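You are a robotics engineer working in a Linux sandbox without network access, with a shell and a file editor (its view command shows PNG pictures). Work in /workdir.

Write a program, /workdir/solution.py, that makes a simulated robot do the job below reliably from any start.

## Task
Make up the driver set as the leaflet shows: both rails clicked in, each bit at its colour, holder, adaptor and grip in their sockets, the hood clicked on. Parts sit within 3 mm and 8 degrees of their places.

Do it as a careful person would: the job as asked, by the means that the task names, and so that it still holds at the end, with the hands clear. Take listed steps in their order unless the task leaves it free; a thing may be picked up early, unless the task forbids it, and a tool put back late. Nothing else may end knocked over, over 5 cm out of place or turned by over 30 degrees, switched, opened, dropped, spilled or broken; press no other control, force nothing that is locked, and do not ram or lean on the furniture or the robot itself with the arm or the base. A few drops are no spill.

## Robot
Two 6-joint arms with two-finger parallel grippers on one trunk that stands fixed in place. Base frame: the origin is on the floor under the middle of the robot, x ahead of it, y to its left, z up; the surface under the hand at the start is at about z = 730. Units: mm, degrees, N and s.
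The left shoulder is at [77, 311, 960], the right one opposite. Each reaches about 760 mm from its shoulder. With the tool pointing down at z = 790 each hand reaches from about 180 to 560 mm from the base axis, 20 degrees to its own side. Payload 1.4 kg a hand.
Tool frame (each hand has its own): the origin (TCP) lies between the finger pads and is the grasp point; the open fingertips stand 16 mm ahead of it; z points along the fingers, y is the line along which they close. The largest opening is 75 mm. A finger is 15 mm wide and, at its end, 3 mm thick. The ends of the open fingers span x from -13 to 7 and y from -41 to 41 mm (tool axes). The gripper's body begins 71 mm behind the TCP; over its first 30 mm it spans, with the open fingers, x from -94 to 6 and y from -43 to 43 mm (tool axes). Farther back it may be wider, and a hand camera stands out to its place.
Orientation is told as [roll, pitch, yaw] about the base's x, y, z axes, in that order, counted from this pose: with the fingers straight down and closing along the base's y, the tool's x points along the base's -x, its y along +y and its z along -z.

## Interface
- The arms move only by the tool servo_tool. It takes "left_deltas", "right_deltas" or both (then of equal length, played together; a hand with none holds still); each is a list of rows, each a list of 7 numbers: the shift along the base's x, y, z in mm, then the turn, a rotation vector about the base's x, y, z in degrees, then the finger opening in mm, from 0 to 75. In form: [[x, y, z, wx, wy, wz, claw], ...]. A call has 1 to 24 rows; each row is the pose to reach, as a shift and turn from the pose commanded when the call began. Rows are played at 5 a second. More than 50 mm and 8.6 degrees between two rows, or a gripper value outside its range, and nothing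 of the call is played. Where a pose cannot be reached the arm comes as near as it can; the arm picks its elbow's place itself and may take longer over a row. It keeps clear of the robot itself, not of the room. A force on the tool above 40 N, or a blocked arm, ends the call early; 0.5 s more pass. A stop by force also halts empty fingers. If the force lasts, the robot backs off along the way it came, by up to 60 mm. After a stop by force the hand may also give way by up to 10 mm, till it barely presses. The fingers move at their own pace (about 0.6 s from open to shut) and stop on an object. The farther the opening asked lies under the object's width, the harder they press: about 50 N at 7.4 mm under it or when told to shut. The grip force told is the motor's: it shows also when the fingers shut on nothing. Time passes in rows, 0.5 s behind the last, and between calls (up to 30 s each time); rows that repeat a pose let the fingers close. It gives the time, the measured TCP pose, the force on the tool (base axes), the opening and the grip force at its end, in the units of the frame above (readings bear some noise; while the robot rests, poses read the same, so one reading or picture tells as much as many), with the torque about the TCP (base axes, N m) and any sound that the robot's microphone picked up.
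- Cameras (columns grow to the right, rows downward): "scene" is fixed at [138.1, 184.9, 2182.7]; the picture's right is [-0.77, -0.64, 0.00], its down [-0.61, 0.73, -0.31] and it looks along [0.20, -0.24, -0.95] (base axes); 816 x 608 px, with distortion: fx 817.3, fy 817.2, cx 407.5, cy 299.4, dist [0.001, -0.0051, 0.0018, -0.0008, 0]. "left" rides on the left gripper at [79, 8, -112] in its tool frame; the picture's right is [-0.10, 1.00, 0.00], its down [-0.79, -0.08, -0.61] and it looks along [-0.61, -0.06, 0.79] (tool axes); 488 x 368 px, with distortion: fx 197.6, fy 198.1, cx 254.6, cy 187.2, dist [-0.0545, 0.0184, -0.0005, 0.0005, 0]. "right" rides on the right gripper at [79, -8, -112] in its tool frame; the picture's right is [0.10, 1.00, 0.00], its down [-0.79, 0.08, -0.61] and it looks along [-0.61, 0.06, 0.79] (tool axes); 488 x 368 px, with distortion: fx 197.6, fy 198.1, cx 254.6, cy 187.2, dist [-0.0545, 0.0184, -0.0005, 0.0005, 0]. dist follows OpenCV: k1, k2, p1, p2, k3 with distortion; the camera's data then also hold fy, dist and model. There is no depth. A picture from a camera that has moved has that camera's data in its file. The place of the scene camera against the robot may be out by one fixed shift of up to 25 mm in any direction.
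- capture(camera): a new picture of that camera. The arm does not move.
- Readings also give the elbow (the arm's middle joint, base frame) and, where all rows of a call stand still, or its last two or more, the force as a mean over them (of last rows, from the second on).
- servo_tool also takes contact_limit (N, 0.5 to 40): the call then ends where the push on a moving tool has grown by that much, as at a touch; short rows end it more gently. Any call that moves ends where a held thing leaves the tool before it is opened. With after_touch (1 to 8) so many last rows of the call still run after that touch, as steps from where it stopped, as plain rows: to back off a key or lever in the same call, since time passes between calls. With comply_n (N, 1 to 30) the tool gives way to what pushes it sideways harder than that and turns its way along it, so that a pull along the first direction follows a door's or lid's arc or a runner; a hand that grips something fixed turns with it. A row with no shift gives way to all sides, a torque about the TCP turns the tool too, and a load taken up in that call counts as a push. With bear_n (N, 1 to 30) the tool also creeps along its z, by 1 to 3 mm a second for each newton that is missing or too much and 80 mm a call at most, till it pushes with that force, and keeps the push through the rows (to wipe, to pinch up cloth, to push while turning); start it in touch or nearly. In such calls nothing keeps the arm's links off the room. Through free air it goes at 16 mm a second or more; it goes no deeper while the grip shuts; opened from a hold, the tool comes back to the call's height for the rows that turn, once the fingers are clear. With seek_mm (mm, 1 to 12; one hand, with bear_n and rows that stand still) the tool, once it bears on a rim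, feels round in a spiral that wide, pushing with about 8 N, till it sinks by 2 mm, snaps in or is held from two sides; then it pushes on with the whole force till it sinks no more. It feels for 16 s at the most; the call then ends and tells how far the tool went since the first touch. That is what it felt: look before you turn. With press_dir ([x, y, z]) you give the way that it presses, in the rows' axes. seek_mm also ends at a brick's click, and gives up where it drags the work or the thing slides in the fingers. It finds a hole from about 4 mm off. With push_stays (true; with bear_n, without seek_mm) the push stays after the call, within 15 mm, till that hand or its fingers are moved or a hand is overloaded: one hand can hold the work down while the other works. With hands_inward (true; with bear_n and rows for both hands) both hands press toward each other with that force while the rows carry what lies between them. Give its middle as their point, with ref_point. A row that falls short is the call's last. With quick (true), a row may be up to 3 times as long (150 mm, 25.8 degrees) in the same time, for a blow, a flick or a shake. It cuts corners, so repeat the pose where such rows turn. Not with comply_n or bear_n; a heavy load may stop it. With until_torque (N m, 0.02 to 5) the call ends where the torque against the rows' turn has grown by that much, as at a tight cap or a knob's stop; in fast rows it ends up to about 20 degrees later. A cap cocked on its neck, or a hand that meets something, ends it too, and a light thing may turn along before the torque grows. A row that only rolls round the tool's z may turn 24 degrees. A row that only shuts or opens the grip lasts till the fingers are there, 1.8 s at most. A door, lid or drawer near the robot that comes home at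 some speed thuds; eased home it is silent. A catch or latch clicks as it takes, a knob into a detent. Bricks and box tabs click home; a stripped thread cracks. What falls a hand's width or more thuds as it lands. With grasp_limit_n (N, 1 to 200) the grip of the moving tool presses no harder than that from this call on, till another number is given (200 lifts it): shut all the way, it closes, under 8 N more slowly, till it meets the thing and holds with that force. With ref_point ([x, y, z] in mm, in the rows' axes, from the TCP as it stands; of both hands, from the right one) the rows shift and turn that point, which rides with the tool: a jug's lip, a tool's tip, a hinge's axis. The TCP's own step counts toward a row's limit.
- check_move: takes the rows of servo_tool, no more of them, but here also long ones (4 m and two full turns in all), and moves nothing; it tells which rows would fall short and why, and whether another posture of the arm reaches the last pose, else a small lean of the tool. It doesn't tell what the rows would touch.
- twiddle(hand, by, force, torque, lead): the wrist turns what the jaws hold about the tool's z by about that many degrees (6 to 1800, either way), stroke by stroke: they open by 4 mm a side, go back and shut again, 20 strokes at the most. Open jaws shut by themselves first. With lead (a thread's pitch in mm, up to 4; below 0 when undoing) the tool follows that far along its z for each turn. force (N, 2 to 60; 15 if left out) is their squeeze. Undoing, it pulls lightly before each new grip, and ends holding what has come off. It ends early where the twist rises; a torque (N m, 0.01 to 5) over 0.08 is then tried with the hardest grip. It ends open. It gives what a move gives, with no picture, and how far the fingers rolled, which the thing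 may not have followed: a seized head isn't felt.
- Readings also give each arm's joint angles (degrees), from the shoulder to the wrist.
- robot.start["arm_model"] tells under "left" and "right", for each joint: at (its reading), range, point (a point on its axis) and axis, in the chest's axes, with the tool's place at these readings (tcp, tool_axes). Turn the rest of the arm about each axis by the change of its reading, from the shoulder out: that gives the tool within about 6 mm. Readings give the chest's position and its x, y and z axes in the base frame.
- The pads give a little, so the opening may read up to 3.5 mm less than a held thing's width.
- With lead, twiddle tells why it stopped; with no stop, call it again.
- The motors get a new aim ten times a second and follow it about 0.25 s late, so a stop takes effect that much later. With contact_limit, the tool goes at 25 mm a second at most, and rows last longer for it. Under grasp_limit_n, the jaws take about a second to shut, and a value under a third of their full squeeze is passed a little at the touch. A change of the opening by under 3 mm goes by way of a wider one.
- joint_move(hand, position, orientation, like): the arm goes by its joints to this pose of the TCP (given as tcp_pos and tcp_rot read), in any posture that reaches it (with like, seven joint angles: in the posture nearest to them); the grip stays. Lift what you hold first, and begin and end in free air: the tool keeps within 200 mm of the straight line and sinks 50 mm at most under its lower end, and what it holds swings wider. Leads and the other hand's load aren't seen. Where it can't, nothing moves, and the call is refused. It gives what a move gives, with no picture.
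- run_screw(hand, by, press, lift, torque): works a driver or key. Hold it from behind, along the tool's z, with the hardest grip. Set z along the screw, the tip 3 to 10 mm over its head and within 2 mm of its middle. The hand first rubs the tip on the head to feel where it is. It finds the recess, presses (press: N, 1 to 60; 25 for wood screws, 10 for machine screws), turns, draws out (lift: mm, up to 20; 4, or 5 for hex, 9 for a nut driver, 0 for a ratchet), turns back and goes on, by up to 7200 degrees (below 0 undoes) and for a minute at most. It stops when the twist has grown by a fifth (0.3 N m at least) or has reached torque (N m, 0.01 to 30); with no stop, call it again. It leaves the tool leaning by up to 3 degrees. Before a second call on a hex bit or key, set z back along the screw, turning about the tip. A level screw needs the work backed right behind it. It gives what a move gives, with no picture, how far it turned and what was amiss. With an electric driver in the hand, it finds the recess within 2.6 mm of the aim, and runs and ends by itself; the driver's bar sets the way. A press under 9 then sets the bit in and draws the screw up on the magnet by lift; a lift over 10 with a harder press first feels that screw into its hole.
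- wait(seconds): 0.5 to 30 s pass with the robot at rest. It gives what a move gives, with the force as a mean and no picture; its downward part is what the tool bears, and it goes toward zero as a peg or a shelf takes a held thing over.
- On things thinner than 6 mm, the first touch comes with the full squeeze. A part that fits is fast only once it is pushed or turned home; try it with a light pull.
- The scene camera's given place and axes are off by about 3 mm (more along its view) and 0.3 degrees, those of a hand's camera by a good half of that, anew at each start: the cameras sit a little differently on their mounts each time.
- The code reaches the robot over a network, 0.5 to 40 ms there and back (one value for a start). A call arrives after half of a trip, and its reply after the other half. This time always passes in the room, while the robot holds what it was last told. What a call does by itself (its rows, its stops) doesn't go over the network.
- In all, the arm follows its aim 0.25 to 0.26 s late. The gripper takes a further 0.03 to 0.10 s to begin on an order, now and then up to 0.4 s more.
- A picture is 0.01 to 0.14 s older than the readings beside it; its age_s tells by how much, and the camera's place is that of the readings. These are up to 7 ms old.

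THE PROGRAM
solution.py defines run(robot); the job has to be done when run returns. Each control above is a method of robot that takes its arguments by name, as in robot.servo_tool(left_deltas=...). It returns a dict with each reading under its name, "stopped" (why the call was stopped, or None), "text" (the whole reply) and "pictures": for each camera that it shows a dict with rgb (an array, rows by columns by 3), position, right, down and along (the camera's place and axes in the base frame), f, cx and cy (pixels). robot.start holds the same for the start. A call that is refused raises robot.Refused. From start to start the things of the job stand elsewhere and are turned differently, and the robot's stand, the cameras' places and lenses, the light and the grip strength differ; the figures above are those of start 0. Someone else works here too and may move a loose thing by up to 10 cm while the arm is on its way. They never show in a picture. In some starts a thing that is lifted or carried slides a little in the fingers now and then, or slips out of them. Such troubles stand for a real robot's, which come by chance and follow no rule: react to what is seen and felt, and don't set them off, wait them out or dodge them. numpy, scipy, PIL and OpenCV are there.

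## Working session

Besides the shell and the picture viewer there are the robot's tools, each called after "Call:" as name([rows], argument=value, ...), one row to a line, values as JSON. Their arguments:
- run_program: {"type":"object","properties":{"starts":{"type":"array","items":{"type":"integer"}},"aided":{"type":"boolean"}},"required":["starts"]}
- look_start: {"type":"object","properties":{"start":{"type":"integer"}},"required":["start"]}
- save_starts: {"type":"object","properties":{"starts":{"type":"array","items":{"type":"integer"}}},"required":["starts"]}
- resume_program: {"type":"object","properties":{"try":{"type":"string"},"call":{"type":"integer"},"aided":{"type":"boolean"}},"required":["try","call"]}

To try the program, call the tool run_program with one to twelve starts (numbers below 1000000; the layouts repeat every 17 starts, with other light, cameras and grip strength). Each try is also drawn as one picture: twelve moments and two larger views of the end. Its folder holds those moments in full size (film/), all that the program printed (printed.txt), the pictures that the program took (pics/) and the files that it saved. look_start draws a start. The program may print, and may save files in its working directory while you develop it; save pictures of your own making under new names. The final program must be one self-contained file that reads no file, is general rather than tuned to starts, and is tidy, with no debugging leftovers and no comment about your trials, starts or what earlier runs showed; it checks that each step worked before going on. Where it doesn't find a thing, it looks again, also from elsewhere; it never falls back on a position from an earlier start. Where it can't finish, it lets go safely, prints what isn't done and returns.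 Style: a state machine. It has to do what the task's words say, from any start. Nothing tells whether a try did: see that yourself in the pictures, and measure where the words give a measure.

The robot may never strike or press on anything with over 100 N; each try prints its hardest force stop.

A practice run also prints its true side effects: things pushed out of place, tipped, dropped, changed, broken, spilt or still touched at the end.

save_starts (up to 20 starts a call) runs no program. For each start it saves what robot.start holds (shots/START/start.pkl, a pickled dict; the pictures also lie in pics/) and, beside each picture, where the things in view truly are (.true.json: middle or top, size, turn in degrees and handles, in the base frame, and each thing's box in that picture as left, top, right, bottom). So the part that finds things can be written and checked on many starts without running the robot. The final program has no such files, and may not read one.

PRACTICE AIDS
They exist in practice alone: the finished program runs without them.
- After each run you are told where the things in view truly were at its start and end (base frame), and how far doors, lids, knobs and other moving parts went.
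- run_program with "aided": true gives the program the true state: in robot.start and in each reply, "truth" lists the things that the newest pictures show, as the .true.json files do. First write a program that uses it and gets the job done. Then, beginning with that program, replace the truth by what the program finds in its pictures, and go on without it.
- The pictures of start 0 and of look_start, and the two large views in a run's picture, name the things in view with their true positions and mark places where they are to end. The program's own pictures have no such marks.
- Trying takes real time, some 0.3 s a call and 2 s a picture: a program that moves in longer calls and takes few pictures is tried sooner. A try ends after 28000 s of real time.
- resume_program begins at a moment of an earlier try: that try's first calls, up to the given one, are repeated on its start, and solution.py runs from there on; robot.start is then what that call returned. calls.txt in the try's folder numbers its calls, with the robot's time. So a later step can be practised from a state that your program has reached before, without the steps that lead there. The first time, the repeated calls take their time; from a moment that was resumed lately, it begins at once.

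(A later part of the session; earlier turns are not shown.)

```bash
cd /workdir; cat src/05_dev.py src/10_geom.py src/20_solid.py src/25_parts.py
```

```text
import sys; sys.path.insert(0, "/workdir/dev"); from hooks import log, shot, wrap, finish, halt  #D
import collections
import copy
import enum
import functools
import itertools

import cv2
import numpy as np
from scipy.linalg import block_diag
from scipy.optimize import linprog
from scipy.spatial.transform import Rotation
from scipy.stats import qmc

# ---------------------------------------------------------------------------------------------
# Geometry. Poses are 4 x 4 matrices; lengths are in mm and angles in degrees.
# ---------------------------------------------------------------------------------------------

EX, EY, EZ = np.eye(3)
TOOL_DOWN = np.diag([-1.0, 1.0, -1.0])


def turn(vector):
    return cv2.Rodrigues(np.radians(np.asarray(vector, float)))[0]


def turn_of(matrix):
    return np.degrees(Rotation.from_matrix(matrix).as_rotvec())


def pose(place=(0, 0, 0), axes=None):
    out = np.eye(4)
    out[:3, 3] = place
    if axes is not None:
        out[:3, :3] = axes
    return out


def inverse(frame):
    return pose(-frame[:3, :3].T @ frame[:3, 3], frame[:3, :3].T)


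def carry(frame, points):
    return np.asarray(points, float) @ frame[:3, :3].T + frame[:3, 3]


def carry_each(frames, points):
    """The points as each of many frames carries them."""
    return np.float32(points) @ np.float32(frames[:, :3, :3]).swapaxes(1, 2) + np.float32(frames[:, None, :3, 3])


def shifted(frames, shift):
    out = np.array(frames)
    out[..., :3, 3] += shift
    return out


def level_poses(places, headings):
    """Every heading at every place."""
    turns = np.array([pose(axes=turn(EZ * heading)) for heading in headings])
    return shifted(np.tile(turns, (len(places), 1, 1)), np.repeat(places, len(turns), axis=0))


def lattice(*ranges):
    return np.stack(np.meshgrid(*ranges, indexing="ij"), -1).reshape(-1, len(ranges)).astype(float)


def nudged(frame, step):
    """The frame shifted by step[:3] and turned about its own origin by step[3:], in base axes."""
    return pose(frame[:3, 3] + step[:3], turn(step[3:]) @ frame[:3, :3])


def step_between(start, end):
    return np.r_[end[:3, 3] - start[:3, 3], turn_of(end[:3, :3] @ start[:3, :3].T)]


def length(vector):
    return float(np.linalg.norm(vector))


def unit(vector):
    return vector / np.maximum(np.linalg.norm(vector, axis=-1, keepdims=True), 1e-9)


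def azimuth(vector):
    return float(np.degrees(np.arctan2(vector[1], vector[0])))


def angle_between(a, b):
    return float(np.degrees(np.arccos(np.clip(unit(a) @ unit(b), -1, 1))))


def tool_axes(heading, lean, roll=0.0):
    """A tool that leans forward along the heading and is then rolled about its fingers."""
    return turn(EZ * heading) @ turn(-EY * lean) @ turn(EZ * roll) @ TOOL_DOWN


# ---------------------------------------------------------------------------------------------
# Solid models: everything is made of convex pieces of one colour each.
# ---------------------------------------------------------------------------------------------

class Piece:
    """A convex solid between two rings of corners, with the colours that its faces show upward and sideways.
    The edges of a piece of trust 0 are not used."""

    def __init__(self, low, high, colour, side=None, trust=1.0):
        low, high = np.asarray(low, float), np.asarray(high, float)
        count = len(low)
        self.corners = np.vstack([low, high])
        self.trust = trust
        here, ahead = np.arange(count), np.roll(np.arange(count), -1)
        walls = np.cross(high[ahead] - low, high - low[ahead])
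        caps = [np.cross(ring - ring.mean(0), ring[ahead] - ring.mean(0)).sum(0) for ring in (low, high)]
        normals = unit(np.vstack([walls, caps]))
        centres = np.vstack([(low + high + low[ahead] + high[ahead]) / 4, low.mean(0), high.mean(0)])
        outward = np.sign(np.sum(normals * (centres - self.corners.mean(0)), axis=1))
        self.normals = normals * outward[:, None]
        self.offsets = np.sum(self.normals * centres, axis=1)
        self.colours = np.array([colour if side is None else side, colour], float)
        self.ends = np.vstack([np.c_[here, ahead], np.c_[here, ahead] + count, np.c_[ahead, ahead + count]])
        self.faces = np.vstack([np.c_[here, np.full(count, count)], np.c_[here, np.full(count, count + 1)],
                                np.c_[here, ahead]])
        self.sharp = np.r_[np.ones(2 * count, bool), np.full(count, count < 9)]

    def samples(self):
        """Points well inside, the more the larger the piece looks."""
        low, high = self.corners.min(0), self.corners.max(0)
        rim = np.minimum(1.6, (high - low) / 2.1)
        points = low + rim + (high - low - 2 * rim) * qmc.Halton(3, scramble=False).random(120)[1:]
        inside = (points @ self.normals.T < self.offsets - 0.8 * np.abs(self.normals) @ rim).all(1)
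        return points[inside][:int(min(np.prod(np.sort(high - low)[1:]) / 14, 40))]


def box(x, y, z, colour, side=None, trust=1.0):
    ring = np.array([(x[0], y[0]), (x[1], y[0]), (x[1], y[1]), (x[0], y[1])], float)
    return Piece(np.c_[ring, [z[0]] * 4], np.c_[ring, [z[1]] * 4], colour, side, trust)


def rod(width, z, colour, side=None, at=(0, 0), trust=1.0):
    """An upright cylinder, or a cone if two widths are given."""
    angles = np.arange(16) * np.pi / 8
    ring = np.c_[np.cos(angles), np.sin(angles)] * 0.5064
    low, high = (np.c_[ring * w + at, [h] * 16] for w, h in zip(np.broadcast_to(width, 2), z))
    return Piece(low, high, colour, side, trust)


def hexagon(flats, z, colour, side=None, at=(0, 0), trust=1.0, corner=0.0):
    """An upright hexagonal prism with a corner in the given direction."""
    angles = np.radians(np.arange(6) * 60 + corner)
    ring = np.c_[np.cos(angles), np.sin(angles)] * flats / np.sqrt(3) + at
    return Piece(np.c_[ring, [z[0]] * 6], np.c_[ring, [z[1]] * 6], colour, side, trust)


def about(middle, size):
    return middle - size / 2, middle + size / 2


class Shape:
    """Pieces that move together. Clear ones take up room, but do not show."""

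    def __init__(self, pieces, clear=()):
        self.pieces, self.bulk = pieces, pieces + list(clear)
        first_face = np.cumsum([0] + [len(p.normals) for p in pieces])
        self.first_corner = np.cumsum([0] + [len(p.corners) for p in pieces])[:-1]
        self.corners = np.vstack([p.corners for p in pieces])
        self.normals = np.vstack([p.normals for p in pieces])
        self.offsets = np.concatenate([p.offsets for p in pieces])
        self.ends = np.vstack([p.corners[p.ends] for p in pieces])
        self.faces = np.vstack([p.faces + first for p, first in zip(pieces, first_face)])
        self.sharp = np.concatenate([p.sharp for p in pieces])
        self.trust = np.concatenate([np.full(len(p.ends), p.trust) for p in pieces])

    def edge_points(self, spacing):
        points = np.vstack([np.linspace(a, b, int(length(b - a) / spacing) + 2)
                            for piece in self.bulk for a, b in piece.corners[piece.ends]])
        return points[np.unique(np.floor(points / (0.75 * spacing)), axis=0, return_index=True)[1]]

    def cloud(self):
        """Points for finding out what the shape would run into."""
        return self.edge_points(8.0)

    def skin(self):
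        """Closer points, for finding out how it would lie."""
        return self.edge_points(2.0)


class Body:
    """A shape at a pose. play: how far the pose may be out (x, y, z, then turns); None if fixed."""

    def __init__(self, shape, frame, play=None, on_hand=False, used=True):
        self.shape, self.frame, self.play, self.on_hand, self.used = shape, frame, play, on_hand, used
        self.seen = self.match = 0.0
        self.spread = None

    def backdrop(self):
        """A stand-in that only hides what lies behind it."""
        return Body(self.shape, self.frame, None, self.on_hand, False)


# ---------------------------------------------------------------------------------------------
# The things of the job. The board's and the case's origin is under the middle of the case, with
# the colour patches toward +x; a part's origin is the middle of its foot.
# ---------------------------------------------------------------------------------------------

WOOD, BROWN, BROWN_SIDE = (175, 145, 95), (120, 85, 54), (70, 43, 21)
TEAL, TEAL_SIDE, DARK, STEEL = (25, 41, 42), (15, 24, 22), (18, 17, 16), (42, 34, 26)
UNKNOWN = (78, 100, 92)                     # taken for whatever no model covers: the table's colour
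COLOURS = {"red": ((171, 38, 38), (110, 17, 12)), "orange": ((219, 110, 45), (142, 58, 14)),       # top, side
           "yellow": ((224, 188, 36), (158, 120, 14)), "green": ((45, 108, 45), (39, 86, 32)),
           "blue": ((34, 68, 135), (27, 46, 90)), "purple": ((83, 49, 115), (52, 27, 63)),
           "pink": ((215, 126, 143), (155, 80, 90)), "white": ((225, 222, 205), (180, 172, 150))}
BIT_PLACES = dict(zip(COLOURS, (80.0, 58.0, 36.0, 14.0, -14.0, -36.0, -58.0, -80.0)))
RACK_HOLES = [(x, y) for x in (-20, 40) for y in (180, 220, 260, 300)]
STAND_HOLES = [(-35, -180), (-35, -235)]
BOARD_X, BOARD_Y, BOARD_THICK = (-100, 180), (-400, 400), 10.0
PLATE, RAIL_X, SOCKET_X, LIP_X = 5.9, 7.0, -16.5, -5.0


def spot(width, height, at=(0, 0), trust=1.0):
    """A round hole, as it looks from above."""
    return rod(width, (height, height + 0.05), DARK, None, at, trust)


def board_shape():
    pieces = [box(BOARD_X, BOARD_Y, (-BOARD_THICK, 0), WOOD, (120, 90, 50), 0.5),
              box(about(-87, 14), about(333.5, 107), (0, 0.05), (205, 200, 190)),
              box(about(-35, 28), about(-207.5, 105), (0, 13.9), BROWN, BROWN_SIDE)]
    pieces += [box(about(x, 28), about(240, 170), (0, 13.9), BROWN, BROWN_SIDE) for x in (-20, 40)]
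    pieces += [spot(8.5, 13.9, at) for at in RACK_HOLES + STAND_HOLES]
    for a, b in itertools.product((1, -1), repeat=2):
        pieces += [box(sorted((a * 50, a * 25)), sorted((b * 113, b * 105)), (0, 3.2), BROWN, BROWN_SIDE),
                   box(sorted((a * 50, a * 42)), sorted((b * 113, b * 88)), (0, 3.2), BROWN, BROWN_SIDE)]
    return Shape(pieces)


def case_shape():
    pieces = [box(about(0, 82), about(0, 208), (0, PLATE), TEAL, TEAL_SIDE)]
    pieces += [box(about(34.1, 13.2), about(y, 17.3), (PLATE, PLATE + 0.05), COLOURS[name][0])
               for name, y in BIT_PLACES.items()]
    for y, top, side in ((60, (170, 170, 170), (35, 50, 52)), (0, (160, 135, 45), (35, 42, 20))):
        at = (SOCKET_X, y)
        pieces += [rod(15, (PLATE, 17.9), side, None, at, 0), rod(15, (17.9, 18.9), top, side, at),
                   hexagon(7, (18.9, 18.95), DARK, None, at)]
    at, top, side = (SOCKET_X, -60.1), (190, 90, 55), (120, 50, 28)
    pieces += [rod(25.3, (PLATE, 15.5), top, side, at, 0.3), rod(25.3, (15.5, 17.5), top, side, at),
               rod(21.2, (17.5, 17.55), (95, 38, 20), None, at)]
    walls = [((-32, -30), (-97.5, 97.5), 12.1), ((20, 22), (-97.5, 97.5), 12.1), ((-32, 22), (95.5, 97.5), 12.1),
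             ((-32, 22), (-97.5, -95.5), 12.1), ((-3.4, -1.4), (-93, 93), 11), ((15.4, 17.4), (-93, 93), 11)]
    pieces += [box(x, y, (PLATE, top), TEAL, (19, 36, 41), 0.3) for x, y, top in walls]
    return Shape(pieces)


def rail_shape():
    holes = [hexagon(8, (14, 14.05), (25, 25, 27), None, (x, 0), corner=30) for x in (-33, -11, 11, 33)]
    return Shape([box(about(0, 88), about(0, 16), (0, 14), (98, 101, 101), (56, 53, 48))] + holes)


def bit_shape(colours):
    return Shape([rod(6.9, (0, 23), STEEL, trust=0.6), rod(11.9, (23, 37.7), *colours),
                  rod((6.6, 4.5), (37.7, 49.5), (75, 68, 58), trust=0.1)])


def held_bit_shape(colours):
    """Between the fingers its top is in shade and its shank mirrors the board."""
    return Shape([rod(6.9, (0, 23), (88, 78, 62), trust=0.4), rod(11.9, (23, 37.7), (42, 38, 38), colours[1]),
                  rod((6.6, 4.5), (37.7, 49.5), DARK, trust=0.3)])


def holder_shape():
    """Its body mirrors what is around it; the shank and the hole in its top show best."""
    return Shape([rod(6.9, (0, 22), (50, 38, 24)), rod(12, (22, 53), (127, 105, 73), trust=0.15),
                  rod(12, (53, 54), (225, 220, 205), (127, 105, 73), trust=0.4), spot(7.2, 54, trust=1.5)])


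def adaptor_shape():
    return Shape([rod(7, (0, 21.7), (98, 62, 12)), rod(12.8, (21.7, 34.9), (160, 130, 45), (105, 69, 13)),
                  rod(7.2, (34.9, 45), (180, 155, 65), (103, 66, 11), trust=0.4)])


def grip_shape():
    orange = (125, 51, 23)
    return Shape([rod((17, 20.3), (0, 5), orange), rod(20.3, (5, 13), orange), rod(20.6, (13, 25), (18, 16, 15)),
                  rod(20.3, (25, 28), orange), rod((20.3, 14.5), (28, 37), orange),
                  rod(10.9, (37, 50), (150, 165, 185), (55, 60, 58)), spot(7, 50)])


def hood_shape():
    """The clear walls hardly show; its red rim and its label do."""
    red, rim = (150, 70, 50), (0, 1.7)
    return Shape([box((-101, 101), (-29.7, -27.7), rim, red), box((-101, 101), (27.7, 29.7), rim, red),
                  box((-101, -99), (-29.7, 29.7), rim, red), box((99, 101), (-29.7, 29.7), rim, red),
                  box(about(0, 61), about(0, 16.4), (60.1, 60.2), (52, 72, 76))],
                 [box(about(x, 25), about(0, 58), (0, 60), DARK) for x in np.arange(-87.5, 88, 25)])


def leaflet_shape():
    """The sloping sheet; its origin is the middle of its lower edge."""
    sheet, stand = (Piece(*([(x, y, z) for x, z in ((0, 0), (148, 261), (149, 261), (back, 0))] for y in (-212, 212)),
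                          (215, 210, 195)) for back in (1, 149))
    return Shape([sheet], [stand])


def finger_shape(opening):
    """The fingers as the hand's camera sees them, and a mask over the gripper's body."""
    grey = (52, 52, 54)
    pieces = [box((-100, 12), (-75, 75), (-135, -44), grey, None, 0)]
    for s in (1, -1):
        rings = [[(near, s * (opening / 2 + inner), z), (near, s * (opening / 2 + outer), z),
                  (far, s * (opening / 2 + outer), z), (far, s * (opening / 2 + inner), z)]
                 for z, near, far, inner, outer in ((14.1, 7.6, -4.3, -0.4, 2.5), (-12.2, 7.3, -28.3, 0.2, 7.3),
                                                    (-44.5, 6.7, -60, 1.0, 21.3))]
        pieces += [Piece(rings[0], rings[1], grey), Piece(rings[1], rings[2], grey)]
    return Shape(pieces)
```

```bash
cd /workdir; cat src/30_vision.py src/32_relief.py
```

```text
# ---------------------------------------------------------------------------------------------
# Vision: the edges of the models are matched to the edges in a picture.
# ---------------------------------------------------------------------------------------------

TAP = 0.5                                   # spacing of the readings across an edge, px
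TAPS = (np.arange(16) - 7.5) * TAP
NEAR = 15.0                                 # nothing closer to a camera is looked at
GAMMA = 2.2                                 # of the cameras


def slope_filter(count, blur):
    """Takes readings across an edge to their blurred slope."""
    gaps = (np.arange(count - 1)[:, None] - np.arange(count - 1)[None, :]) * TAP
    smooth = np.exp(-0.5 * (gaps / blur) ** 2) * TAP / (blur * np.sqrt(2 * np.pi))
    return (smooth @ np.diff(np.eye(count), axis=0) / TAP).astype(np.float32)


def as_light(colours):
    """Runs of colours as amounts of light, in which a lens blurs evenly, on about their own scale."""
    level = colours.mean(axis=(-2, -1), keepdims=True) + 8
    return level / GAMMA * ((colours + 8) / level) ** GAMMA


class View:
    """An undistorted picture. Its camera sits at mount on a carrier (a tool) whose pose is frame."""

    def __init__(self, picture, frame=None, mount=None):
        lens = np.array([[picture["f"], 0, picture["cx"]], [0, picture.get("fy", picture["f"]), picture["cy"]],
                         [0, 0, 1]])
        rows, columns = picture["rgb"].shape[:2]
        self.f, self.centre = float(picture["f"]), np.array([picture["cx"] + 16.0, picture["cy"] + 12.0])
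        plain = np.array([[self.f, 0, self.centre[0]], [0, self.f, self.centre[1]], [0, 0, 1]])
        mx, my = cv2.initUndistortRectifyMap(lens, np.asarray(picture.get("dist", np.zeros(5)), float), None,
                                             plain, (columns + 32, rows + 24), cv2.CV_32FC1)
        self.image = cv2.remap(picture["rgb"].astype(np.float32), mx, my, cv2.INTER_CUBIC,
                               borderMode=cv2.BORDER_REPLICATE).clip(0, 255)
        self.valid = (mx > 4) & (my > 4) & (mx < columns - 5) & (my < rows - 5)
        self.frame = camera_pose(picture) if frame is None else frame
        self.mount = np.eye(4) if mount is None else mount
        self.play, self.blurred = None, {}

    @property
    def camera(self):
        return self.frame @ self.mount

    def fixed(self):
        view = copy.copy(self)
        view.play = None
        return view

    def placing(self, body):
        """The pose of a body in the camera's frame."""
        return inverse(self.mount if body.on_hand else self.camera) @ body.frame

    def pixels(self, points):
        return points[..., :2] / np.maximum(points[..., 2:], NEAR) * self.f + self.centre

    def project(self, points):
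        return self.pixels(carry(inverse(self.camera), points))

    def inside(self, pixels):
        at = np.clip(np.round(pixels), 0, np.array(self.valid.shape[::-1]) - 1).astype(int)
        return self.valid[at[..., 1], at[..., 0]]

    def read(self, pixels, image=None):
        grid = pixels.astype(np.float32)
        return cv2.remap(self.image if image is None else image, grid[..., 0], grid[..., 1], cv2.INTER_LINEAR,
                         borderMode=cv2.BORDER_REPLICATE)

    def slopes(self, blur):
        """The picture's slopes to the right and downward, scaled so that a clear edge has length 1."""
        if blur not in self.blurred:
            soft = cv2.GaussianBlur(self.image, (0, 0), blur)
            both = np.dstack([cv2.Sobel(soft, cv2.CV_32F, 1, 0), cv2.Sobel(soft, cv2.CV_32F, 0, 1)]) / 8
            size = np.sqrt(np.sum(both ** 2, axis=2, keepdims=True))
            self.blurred[blur] = both / (size + 7.0 / blur) * self.valid[..., None]
        return self.blurred[blur]

    def ground(self, pixels, height):
        """Where the rays of these pixels meet a level plane."""
        flat = (np.asarray(pixels, float) - self.centre) / self.f
        rays = np.concatenate([flat, np.ones(flat.shape[:-1] + (1,))], -1) @ self.camera[:3, :3].T
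        return self.camera[:3, 3] + rays * (height - self.camera[2, 3]) / rays[..., 2:]

    def cast(self, bodies, pixels):
        """What the models show at these pixels: colour, depth, the body's number and its trust."""
        u, v = pixels.reshape(-1, 2).T.astype(np.float32)
        rays = np.c_[(u - self.centre[0]) / self.f, (v - self.centre[1]) / self.f, np.ones(len(u))]
        colour = np.tile(np.float32(UNKNOWN), (len(u), 1))
        depth, owner, trust = np.full(len(u), 1e5), np.full(len(u), -1), np.ones(len(u))
        for number, body in enumerate(bodies):
            placing = self.placing(body)
            eye, up = inverse(placing)[:3, 3], self.camera[2, :3] @ placing[:3, :3]
            corners = carry(placing, body.shape.corners)
            drawn, first = self.pixels(corners), body.shape.first_corner
            low, high = np.minimum.reduceat(drawn, first), np.maximum.reduceat(drawn, first)
            cut = np.minimum.reduceat(corners[:, 2], first) < NEAR
            low[cut], high[cut] = -1e5, 1e5
            wanted = ((np.maximum.reduceat(corners[:, 2], first) > NEAR) & (low[:, 0] < u.max())
                      & (high[:, 0] > u.min()) & (low[:, 1] < v.max()) & (high[:, 1] > v.min()))
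            for k in np.flatnonzero(wanted):
                piece = body.shape.pieces[k]
                near = np.flatnonzero((u > low[k, 0]) & (u < high[k, 0]) & (v > low[k, 1]) & (v < high[k, 1]))
                if not len(near):
                    continue
                rate = (piece.normals @ placing[:3, :3].T) @ rays[near].T + 1e-12
                reach = (piece.offsets - piece.normals @ eye)[:, None] / rate
                entries = np.where(rate < 0, reach, -1e9)
                entry = entries.max(0)
                hit = (entry < np.where(rate > 0, reach, 1e9).min(0)) & (entry > 0) & (entry < depth[near])
                near = near[hit]
                lit = (piece.normals @ up).clip(0)[entries[:, hit].argmax(0)]
                colour[near] = np.c_[1 - lit, lit] @ piece.colours
                depth[near], owner[near], trust[near] = entry[hit], number, piece.trust
        size = pixels.shape[:-1]
        return colour.reshape(size + (3,)), depth.reshape(size), owner.reshape(size), trust.reshape(size)


def camera_pose(picture):
    axes = np.column_stack([picture["right"], picture["down"], picture["along"]])
    return pose(picture["position"], Rotation.from_matrix(axes).as_matrix())


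class Edges:
    """Points on the model edges that a view should show, with the change of colour across each."""

    def __init__(self, view, bodies, spacing=3.0):
        found = [self.along_edges(view, body, spacing) + (number,) for number, body in enumerate(bodies)
                 if body.used]
        local, seen, across, weight = (np.concatenate([f[k] for f in found]) for k in range(4))
        owner = np.concatenate([np.full(len(f[0]), f[4]) for f in found])
        keep = np.zeros(len(local), bool)
        slope = np.zeros((len(local), len(TAPS) - 1, 3), np.float32)
        pixels = view.pixels(seen)
        if len(local):
            colour, depth, shown, trust = view.cast(bodies, pixels[:, None] + TAPS[:, None] * across[:, None])
            gap = np.abs(depth[:, 7:9] - seen[:, 2:]) < 1.0 + 2.0 * seen[:, 2:] / view.f
            keep = (gap & (shown[:, 7:9] == owner[:, None])).any(1) & (trust[:, 3:-3].min(1) > 0)
            keep &= np.linalg.norm(colour[:, 7] - colour[:, 8], axis=1) > 12
            slope = slope_filter(len(TAPS), 0.9) @ as_light(colour)
            slope *= np.exp(-0.5 * ((TAPS[1:] - TAP / 2) / 1.6) ** 2).astype(np.float32)[:, None]
        self.local, self.pixels, self.across = local[keep], pixels[keep], across[keep]
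        self.weight, self.owner, self.slope = weight[keep], owner[keep], slope[keep]

    @staticmethod
    def along_edges(view, body, spacing):
        shape, placing = body.shape, view.placing(body)
        facing = (shape.normals @ inverse(placing)[:3, 3] > shape.offsets)[shape.faces]
        ends = carry(placing, shape.ends)
        drawn = (facing[:, 0] != facing[:, 1]) | (shape.sharp & facing[:, 0])
        drawn &= (shape.trust > 0) & (ends[:, :, 2].max(1) > NEAR)
        ends, trust = ends[drawn], shape.trust[drawn]
        run = ends[:, 1] - ends[:, 0]
        for k in (0, 1):
            behind = ends[:, k, 2] < NEAR
            ends[behind, k] += run[behind] * ((NEAR - ends[behind, k, 2]) / run[behind, 2])[:, None]
        flat = view.pixels(ends)
        span = np.linalg.norm(flat[:, 1] - flat[:, 0], axis=1)
        gap = np.where(span > 150, 2.5 * spacing, spacing)
        counts = np.diff(np.floor(np.r_[0, np.cumsum(span / gap)] + 0.5)).astype(int)
        edge = np.repeat(np.arange(len(span)), counts)
        share = (np.arange(len(edge)) - np.repeat(np.cumsum(counts) - counts, counts) + 0.5) / counts[edge]
        near, far = (1 - share) / ends[edge, 0, 2], share / ends[edge, 1, 2]
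        seen = (ends[edge, 0] * near[:, None] + ends[edge, 1] * far[:, None]) / (near + far)[:, None]
        across = unit(flat[:, 1] - flat[:, 0])[edge][:, ::-1] * [1, -1]
        keep = view.inside(view.pixels(seen))
        return carry(inverse(placing), seen[keep]), seen[keep], across[keep], trust[edge][keep]

    def match(self, view, reach):
        """For each point: how far across its edge the picture shows it, and how alike (0 to 1)."""
        steps = int(round(reach / TAP))
        line = (np.arange(len(TAPS) + 2 * steps) - 7.5 - steps) * TAP
        colour = view.read(self.pixels[:, None] + line[:, None] * self.across[:, None])
        slope = slope_filter(len(line), 0.5) @ as_light(colour)
        windows = np.lib.stride_tricks.sliding_window_view(slope, len(TAPS) - 1, axis=1)
        wanted = self.slope / np.linalg.norm(self.slope, axis=(1, 2), keepdims=True)
        answer = np.einsum("nsct,ntc->ns", windows, wanted)
        taper = np.exp(-0.5 * ((TAPS[1:] - TAP / 2) / 2.2) ** 2)
        power = np.einsum("nsct,t->ns", windows ** 2, taper)
        floor = 4.0 + 0.12 * np.linalg.norm(self.slope, axis=(1, 2))[:, None]
        alike = answer / np.sqrt(power + floor ** 2)
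        peaks = (answer[:, 1:-1] >= answer[:, :-2]) & (answer[:, 1:-1] >= answer[:, 2:])
        liking = np.where(peaks, alike[:, 1:-1] - 0.12 * (np.arange(1 - steps, steps) / steps) ** 2, -1)
        best, rows = liking.argmax(1) + 1, np.arange(len(liking))
        left, middle, right = (answer[rows, best + k] for k in (-1, 0, 1))
        fine = np.clip((right - left) / np.maximum(2 * (2 * middle - left - right), 1e-6), -0.5, 0.5)
        return (best - steps + fine) * TAP, np.where(liking.max(1) > -1, alike[rows, best], 0).clip(0, 1)

    def motion(self, view, bodies, free):
        """Where the points are drawn now, and how they move in the picture with each free pose."""
        seen = np.zeros((len(self.local), 3))
        moves = np.zeros((len(self.local), 3, 6 * len(free)))
        for number, body in enumerate(bodies):
            rows = np.flatnonzero(self.owner == number)
            if not len(rows):
                continue
            seen[rows] = carry(view.placing(body), self.local[rows])
            placed = carry(body.frame, self.local[rows])
            back = (view.mount if body.on_hand else view.camera)[:3, :3].T
            for k, item in enumerate(free):
                if item is body or (item is view and not body.on_hand):
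                    arm = np.radians(placed - item.frame[:3, 3])
                    spin = np.stack([np.cross(axis, arm) for axis in np.eye(3)], axis=2)
                    both = np.concatenate([np.broadcast_to(np.eye(3), spin.shape), spin], axis=2)
                    moves[rows, :, 6 * k:6 * k + 6] = back @ both * (1 if item is body else -1)
        depth = np.maximum(seen[:, 2], NEAR)[:, None, None]
        return view.pixels(seen), view.f * (moves[:, :2] - seen[:, :2, None] / depth * moves[:, 2:]) / depth


def stiffness(play):
    """Weights of a pose's prior, from six spreads or from a full matrix of weights."""
    play = np.asarray(play, float)
    return np.diag(1 / play ** 2) if play.ndim == 1 else play


def fit(views, bodies, reaches=(4.0, 2.0), priors=None):
    """Moves the free views and bodies till the models' edges lie on those of the pictures."""
    free = [item for item in views + bodies if item.play is not None]
    priors = priors or {}
    priors = [priors.get(item, item.frame) for item in free]
    held = np.zeros((6 * len(free),) * 2)
    for k, item in enumerate(free):
        held[6 * k:6 * k + 6, 6 * k:6 * k + 6] = stiffness(item.play)
    normal = held
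    for reach in reaches:
        found = []
        for view in views:
            edges = Edges(view, bodies)
            if len(edges.local):
                offset, alike = edges.match(view, reach)
                found.append((view, edges, np.sum(edges.pixels * edges.across, axis=1) + offset, alike))
        tally = np.zeros((len(bodies), 2))
        for width in np.linspace(reach + 0.5, max(0.4 * reach, 1.0), 4):
            normal = held.copy()
            pull = held @ np.concatenate([step_between(i.frame, p) for i, p in zip(free, priors)] or [[]])
            tally[:] = 0
            for view, edges, target, alike in found:
                pixels, moves = edges.motion(view, bodies, free)
                slope = np.einsum("nc,nck->nk", edges.across, moves)
                miss = target - np.sum(pixels * edges.across, axis=1)
                good = np.clip((alike - 0.35) / 0.4, 0, 1)
                weight = edges.weight * good * np.clip(1 - (miss / width) ** 2, 0, 1) ** 2 / (0.5 * width) ** 2
                normal += slope.T @ (slope * weight[:, None])
                pull += slope.T @ (miss * weight)
                np.add.at(tally, edges.owner, edges.weight[:, None] * np.c_[np.ones(len(miss)),
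                                                                            good * (np.abs(miss) < 1.0)])
            if free:
                for item, step in zip(free, np.linalg.solve(normal, pull).reshape(-1, 6)):
                    item.frame = nudged(item.frame, step)
    for body, (seen, matched) in zip(bodies, tally):
        body.seen, body.match = seen, matched / max(seen, 1e-6)
    if free:
        spread = np.linalg.inv(normal)
        for k, item in enumerate(free):
            item.spread = spread[6 * k:6 * k + 6, 6 * k:6 * k + 6]


def edge_score(slopes, edges, pixels):
    """For each guess of where the edge points are drawn: how well the picture agrees, up to 1."""
    wanted = unit(edges.slope.sum(1))
    wanted = np.c_[wanted * edges.across[:, :1], wanted * edges.across[:, 1:]] * edges.weight[:, None]
    at = np.clip(pixels + 0.5, 0, np.array(slopes.shape[1::-1]) - 1).astype(np.int32)
    there = slopes.reshape(-1, 6)[at[..., 1] * slopes.shape[1] + at[..., 0]]
    return there.reshape(len(at), -1) @ wanted.ravel().astype(np.float32) / edges.weight.sum()


def search(view, bodies, item, rounds=(4.0, 2.5, 1.5), seed=0):
    """Tries many poses of one view or body within its play and keeps the one that fits best."""
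    edges = Edges(view, bodies, spacing=6.0 if item is view else 2.5)
    if len(edges.local) < 8:
        return
    pixels, moves = edges.motion(view, bodies, [item])
    moves = moves.reshape(-1, 6).astype(np.float32)
    held = stiffness(item.play)
    chance = np.random.default_rng(seed)
    centre, scatter = np.zeros(6), np.linalg.inv(held) * 1.5
    for blur in rounds:
        slopes = view.slopes(blur)
        for _ in range(2):
            steps = np.vstack([centre, chance.multivariate_normal(centre, scatter, 500)])
            drawn = pixels.astype(np.float32) + (steps.astype(np.float32) @ moves.T).reshape(len(steps), -1, 2)
            score = edge_score(slopes, edges, drawn) - 0.002 * np.sum(steps @ held * steps, axis=1)
            best = steps[np.argsort(-score)[:20]]
            centre, scatter = best[0], np.cov(best.T) + 0.05 * scatter
    item.frame = nudged(item.frame, centre)


def sweep(view, bodies, body, frames, blur):
    """Puts a body at that one of the frames at which its edges fit the picture best, and tells how well."""
    edges, slopes = Edges(view, bodies, spacing=6.0), view.slopes(blur)
    if not len(edges.local):
        return 0.0
    scores = np.concatenate([edge_score(slopes, edges, view.pixels(carry_each(inverse(view.camera) @ some, edges.local)))
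                             for some in np.array_split(frames, len(frames) // 1000 + 1)])
    body.frame = frames[scores.argmax()]
    return scores.max()


# ---------------------------------------------------------------------------------------------
# Free room: a map of heights, and the hand as a cloud of points.
# ---------------------------------------------------------------------------------------------

TIP, TIP_HALF, TIP_THICK = 16.2, 7.3, 3.5   # a fingertip: ahead of the TCP, half its width, its thickness
TRUNK = 200.0, 850.0                        # how far forward and how high the robot's stand is kept clear
MARGINS = ((1, 0.2), (3, 2.5), (9, 8.0), (20, 18.0))        # grades of clearance: sideways, upward


class Relief:
    """How high things stand around the board, as it is and widened by each grade of clearance."""

    def __init__(self, board, bodies):
        self.corner = np.r_[board.frame[:2, 3] - (400, 750), 0]
        self.height = np.full((850, 1500), board.frame[2, 3] - BOARD_THICK, np.float32)
        self.height[:max(int(TRUNK[0] - self.corner[0]), 0)] = TRUNK[1]
        for body in bodies:
            for piece in body.shape.bulk:
                self.add(piece, shifted(body.frame, -self.corner))
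        grown, done, self.grades = self.height, 0, []
        for sideways, upward in MARGINS:
            size = (2 * (sideways - done) + 1,) * 2
            grown = cv2.dilate(grown, cv2.getStructuringElement(cv2.MORPH_ELLIPSE if sideways < 10 else 0, size))
            self.grades.append(grown + np.float32(upward))
            done = sideways
        self.grades = np.array(self.grades)

    def add(self, piece, frame):
        corners = carry(frame, piece.corners)
        low = np.clip(np.floor(corners[:, :2].min(0)), 0, self.height.shape).astype(int)
        high = np.clip(np.ceil(corners[:, :2].max(0)) + 1, 0, self.height.shape).astype(int)
        if (high <= low).any():
            return
        covered = np.zeros(high - low, np.uint8)
        cv2.fillConvexPoly(covered, cv2.convexHull(np.int32((corners[:, 1::-1] - low[::-1]) * 8)), 1, cv2.LINE_8, 3)
        x, y = np.ogrid[low[0]:high[0], low[1]:high[1]]
        top = np.full(covered.shape, corners[:, 2].max())
        for normal, offset in zip(piece.normals @ frame[:3, :3].T, piece.offsets):
            if normal[2] > 0.3:
                top = np.minimum(top, (offset + normal @ frame[:3, 3] - normal[0] * x - normal[1] * y) / normal[2])
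        patch = self.height[low[0]:high[0], low[1]:high[1]]
        np.maximum(patch, top, out=patch, where=covered > 0, casting="unsafe")

    def cells(self, points):
        at = np.clip(points[..., :2] - np.float32(self.corner[:2] - 0.5), 0, np.float32(self.height.shape) - 1)
        return at[..., 0].astype(np.int32), at[..., 1].astype(np.int32)

    def under(self, points):
        return self.height[self.cells(points)]

    def touches(self, points, grade):
        """Which points lack the clearance of their grade."""
        return points[..., 2] < self.grades[(grade, *self.cells(points))]

    def laid(self, part, frame):
        """The pose in which a part comes to rest from this one, lowered and tipped."""
        points, centre = carry(frame, part.shape.skin), carry(frame, part.middle)
        points = points[points[:, 2] < min(centre[2], points[:, 2].min() + 12)]
        rise, to_x, to_y = linprog([1, 0, 0], -np.c_[np.ones(len(points)), points[:, :2] - centre[:2]],
                                   points[:, 2] - self.under(points), bounds=[(None, None), (-0.5, 0.5), (-0.5, 0.5)]).x
        return nudged(pose(centre), np.r_[0, 0, rise, np.degrees([to_y, -to_x, 0])]) @ pose(-centre) @ frame


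def hand_cloud():
    """Points on the shut hand, how each moves with the opening, and the grade of clearance it needs."""
    points, sides, grades = [], [], []
    depths, fars, thicks = (-44.5, -12.2, 0, 10, TIP), (-60, -28.3, -17, -8.5, -TIP_HALF), (21.3, 7.3, 5, 3.6, TIP_THICK)
    for side, z in itertools.product((1, -1), (TIP, 12, 7, 2, -4, -12, -22, -33, -44.5)):
        far, thick = np.interp(z, depths, fars), np.interp(z, depths, thicks)
        across = np.linspace(TIP_HALF, far, 4 if z > 0 else 5)
        ring = [(x, side * thick, z) for x in across] + [(x, 0, z) for x in across[[0, -1]]]
        points, sides, grades = points + ring, sides + [side / 2] * len(ring), grades + [int(z < -5)] * len(ring)
    body = [(x, y, z) for x, y, z in lattice(np.linspace(-94, 8, 6), np.linspace(-46, 46, 5), (-64, -100))
            if abs(y) > 40 or abs(x + 43) > 45]
    body += [(50 * np.cos(a) - 44, 50 * np.sin(a), z) for a, z in lattice(np.arange(8) * np.pi / 4, (-140, -190, -240))]
    body += [(79, 0, -112) + turn(-EY * 37.6) @ corner for corner in lattice((-17, 17), (-25, 0, 25), (-22, 3))]
    body += [(25, 0, -145), (55, 0, -135)]
    return (np.float32(points + body), np.float32(np.outer(sides + [0] * len(body), EY)),
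            np.array(grades + [2] * len(body)))


HAND, HAND_SPREAD, HAND_GRADES = hand_cloud()


def hand_at(tools, openings):
    """The hand's cloud at each of these poses and openings."""
    return carry_each(tools, HAND + np.float32(openings).reshape(-1, 1, 1) * HAND_SPREAD)


def upward(tool):
    """The way out of a grasp: as steep as can be in the plane of the pads."""
    return unit(EZ - tool[2, 1] * tool[:3, 1])


def opened(tools, gap):
    """Where a hand with sloping jaws has to be so that its lower finger stays put as they open."""
    return shifted(tools, gap * np.clip(tools[..., 2:3, 1] / 0.25, -1, 1) * tools[..., :3, 1])
```

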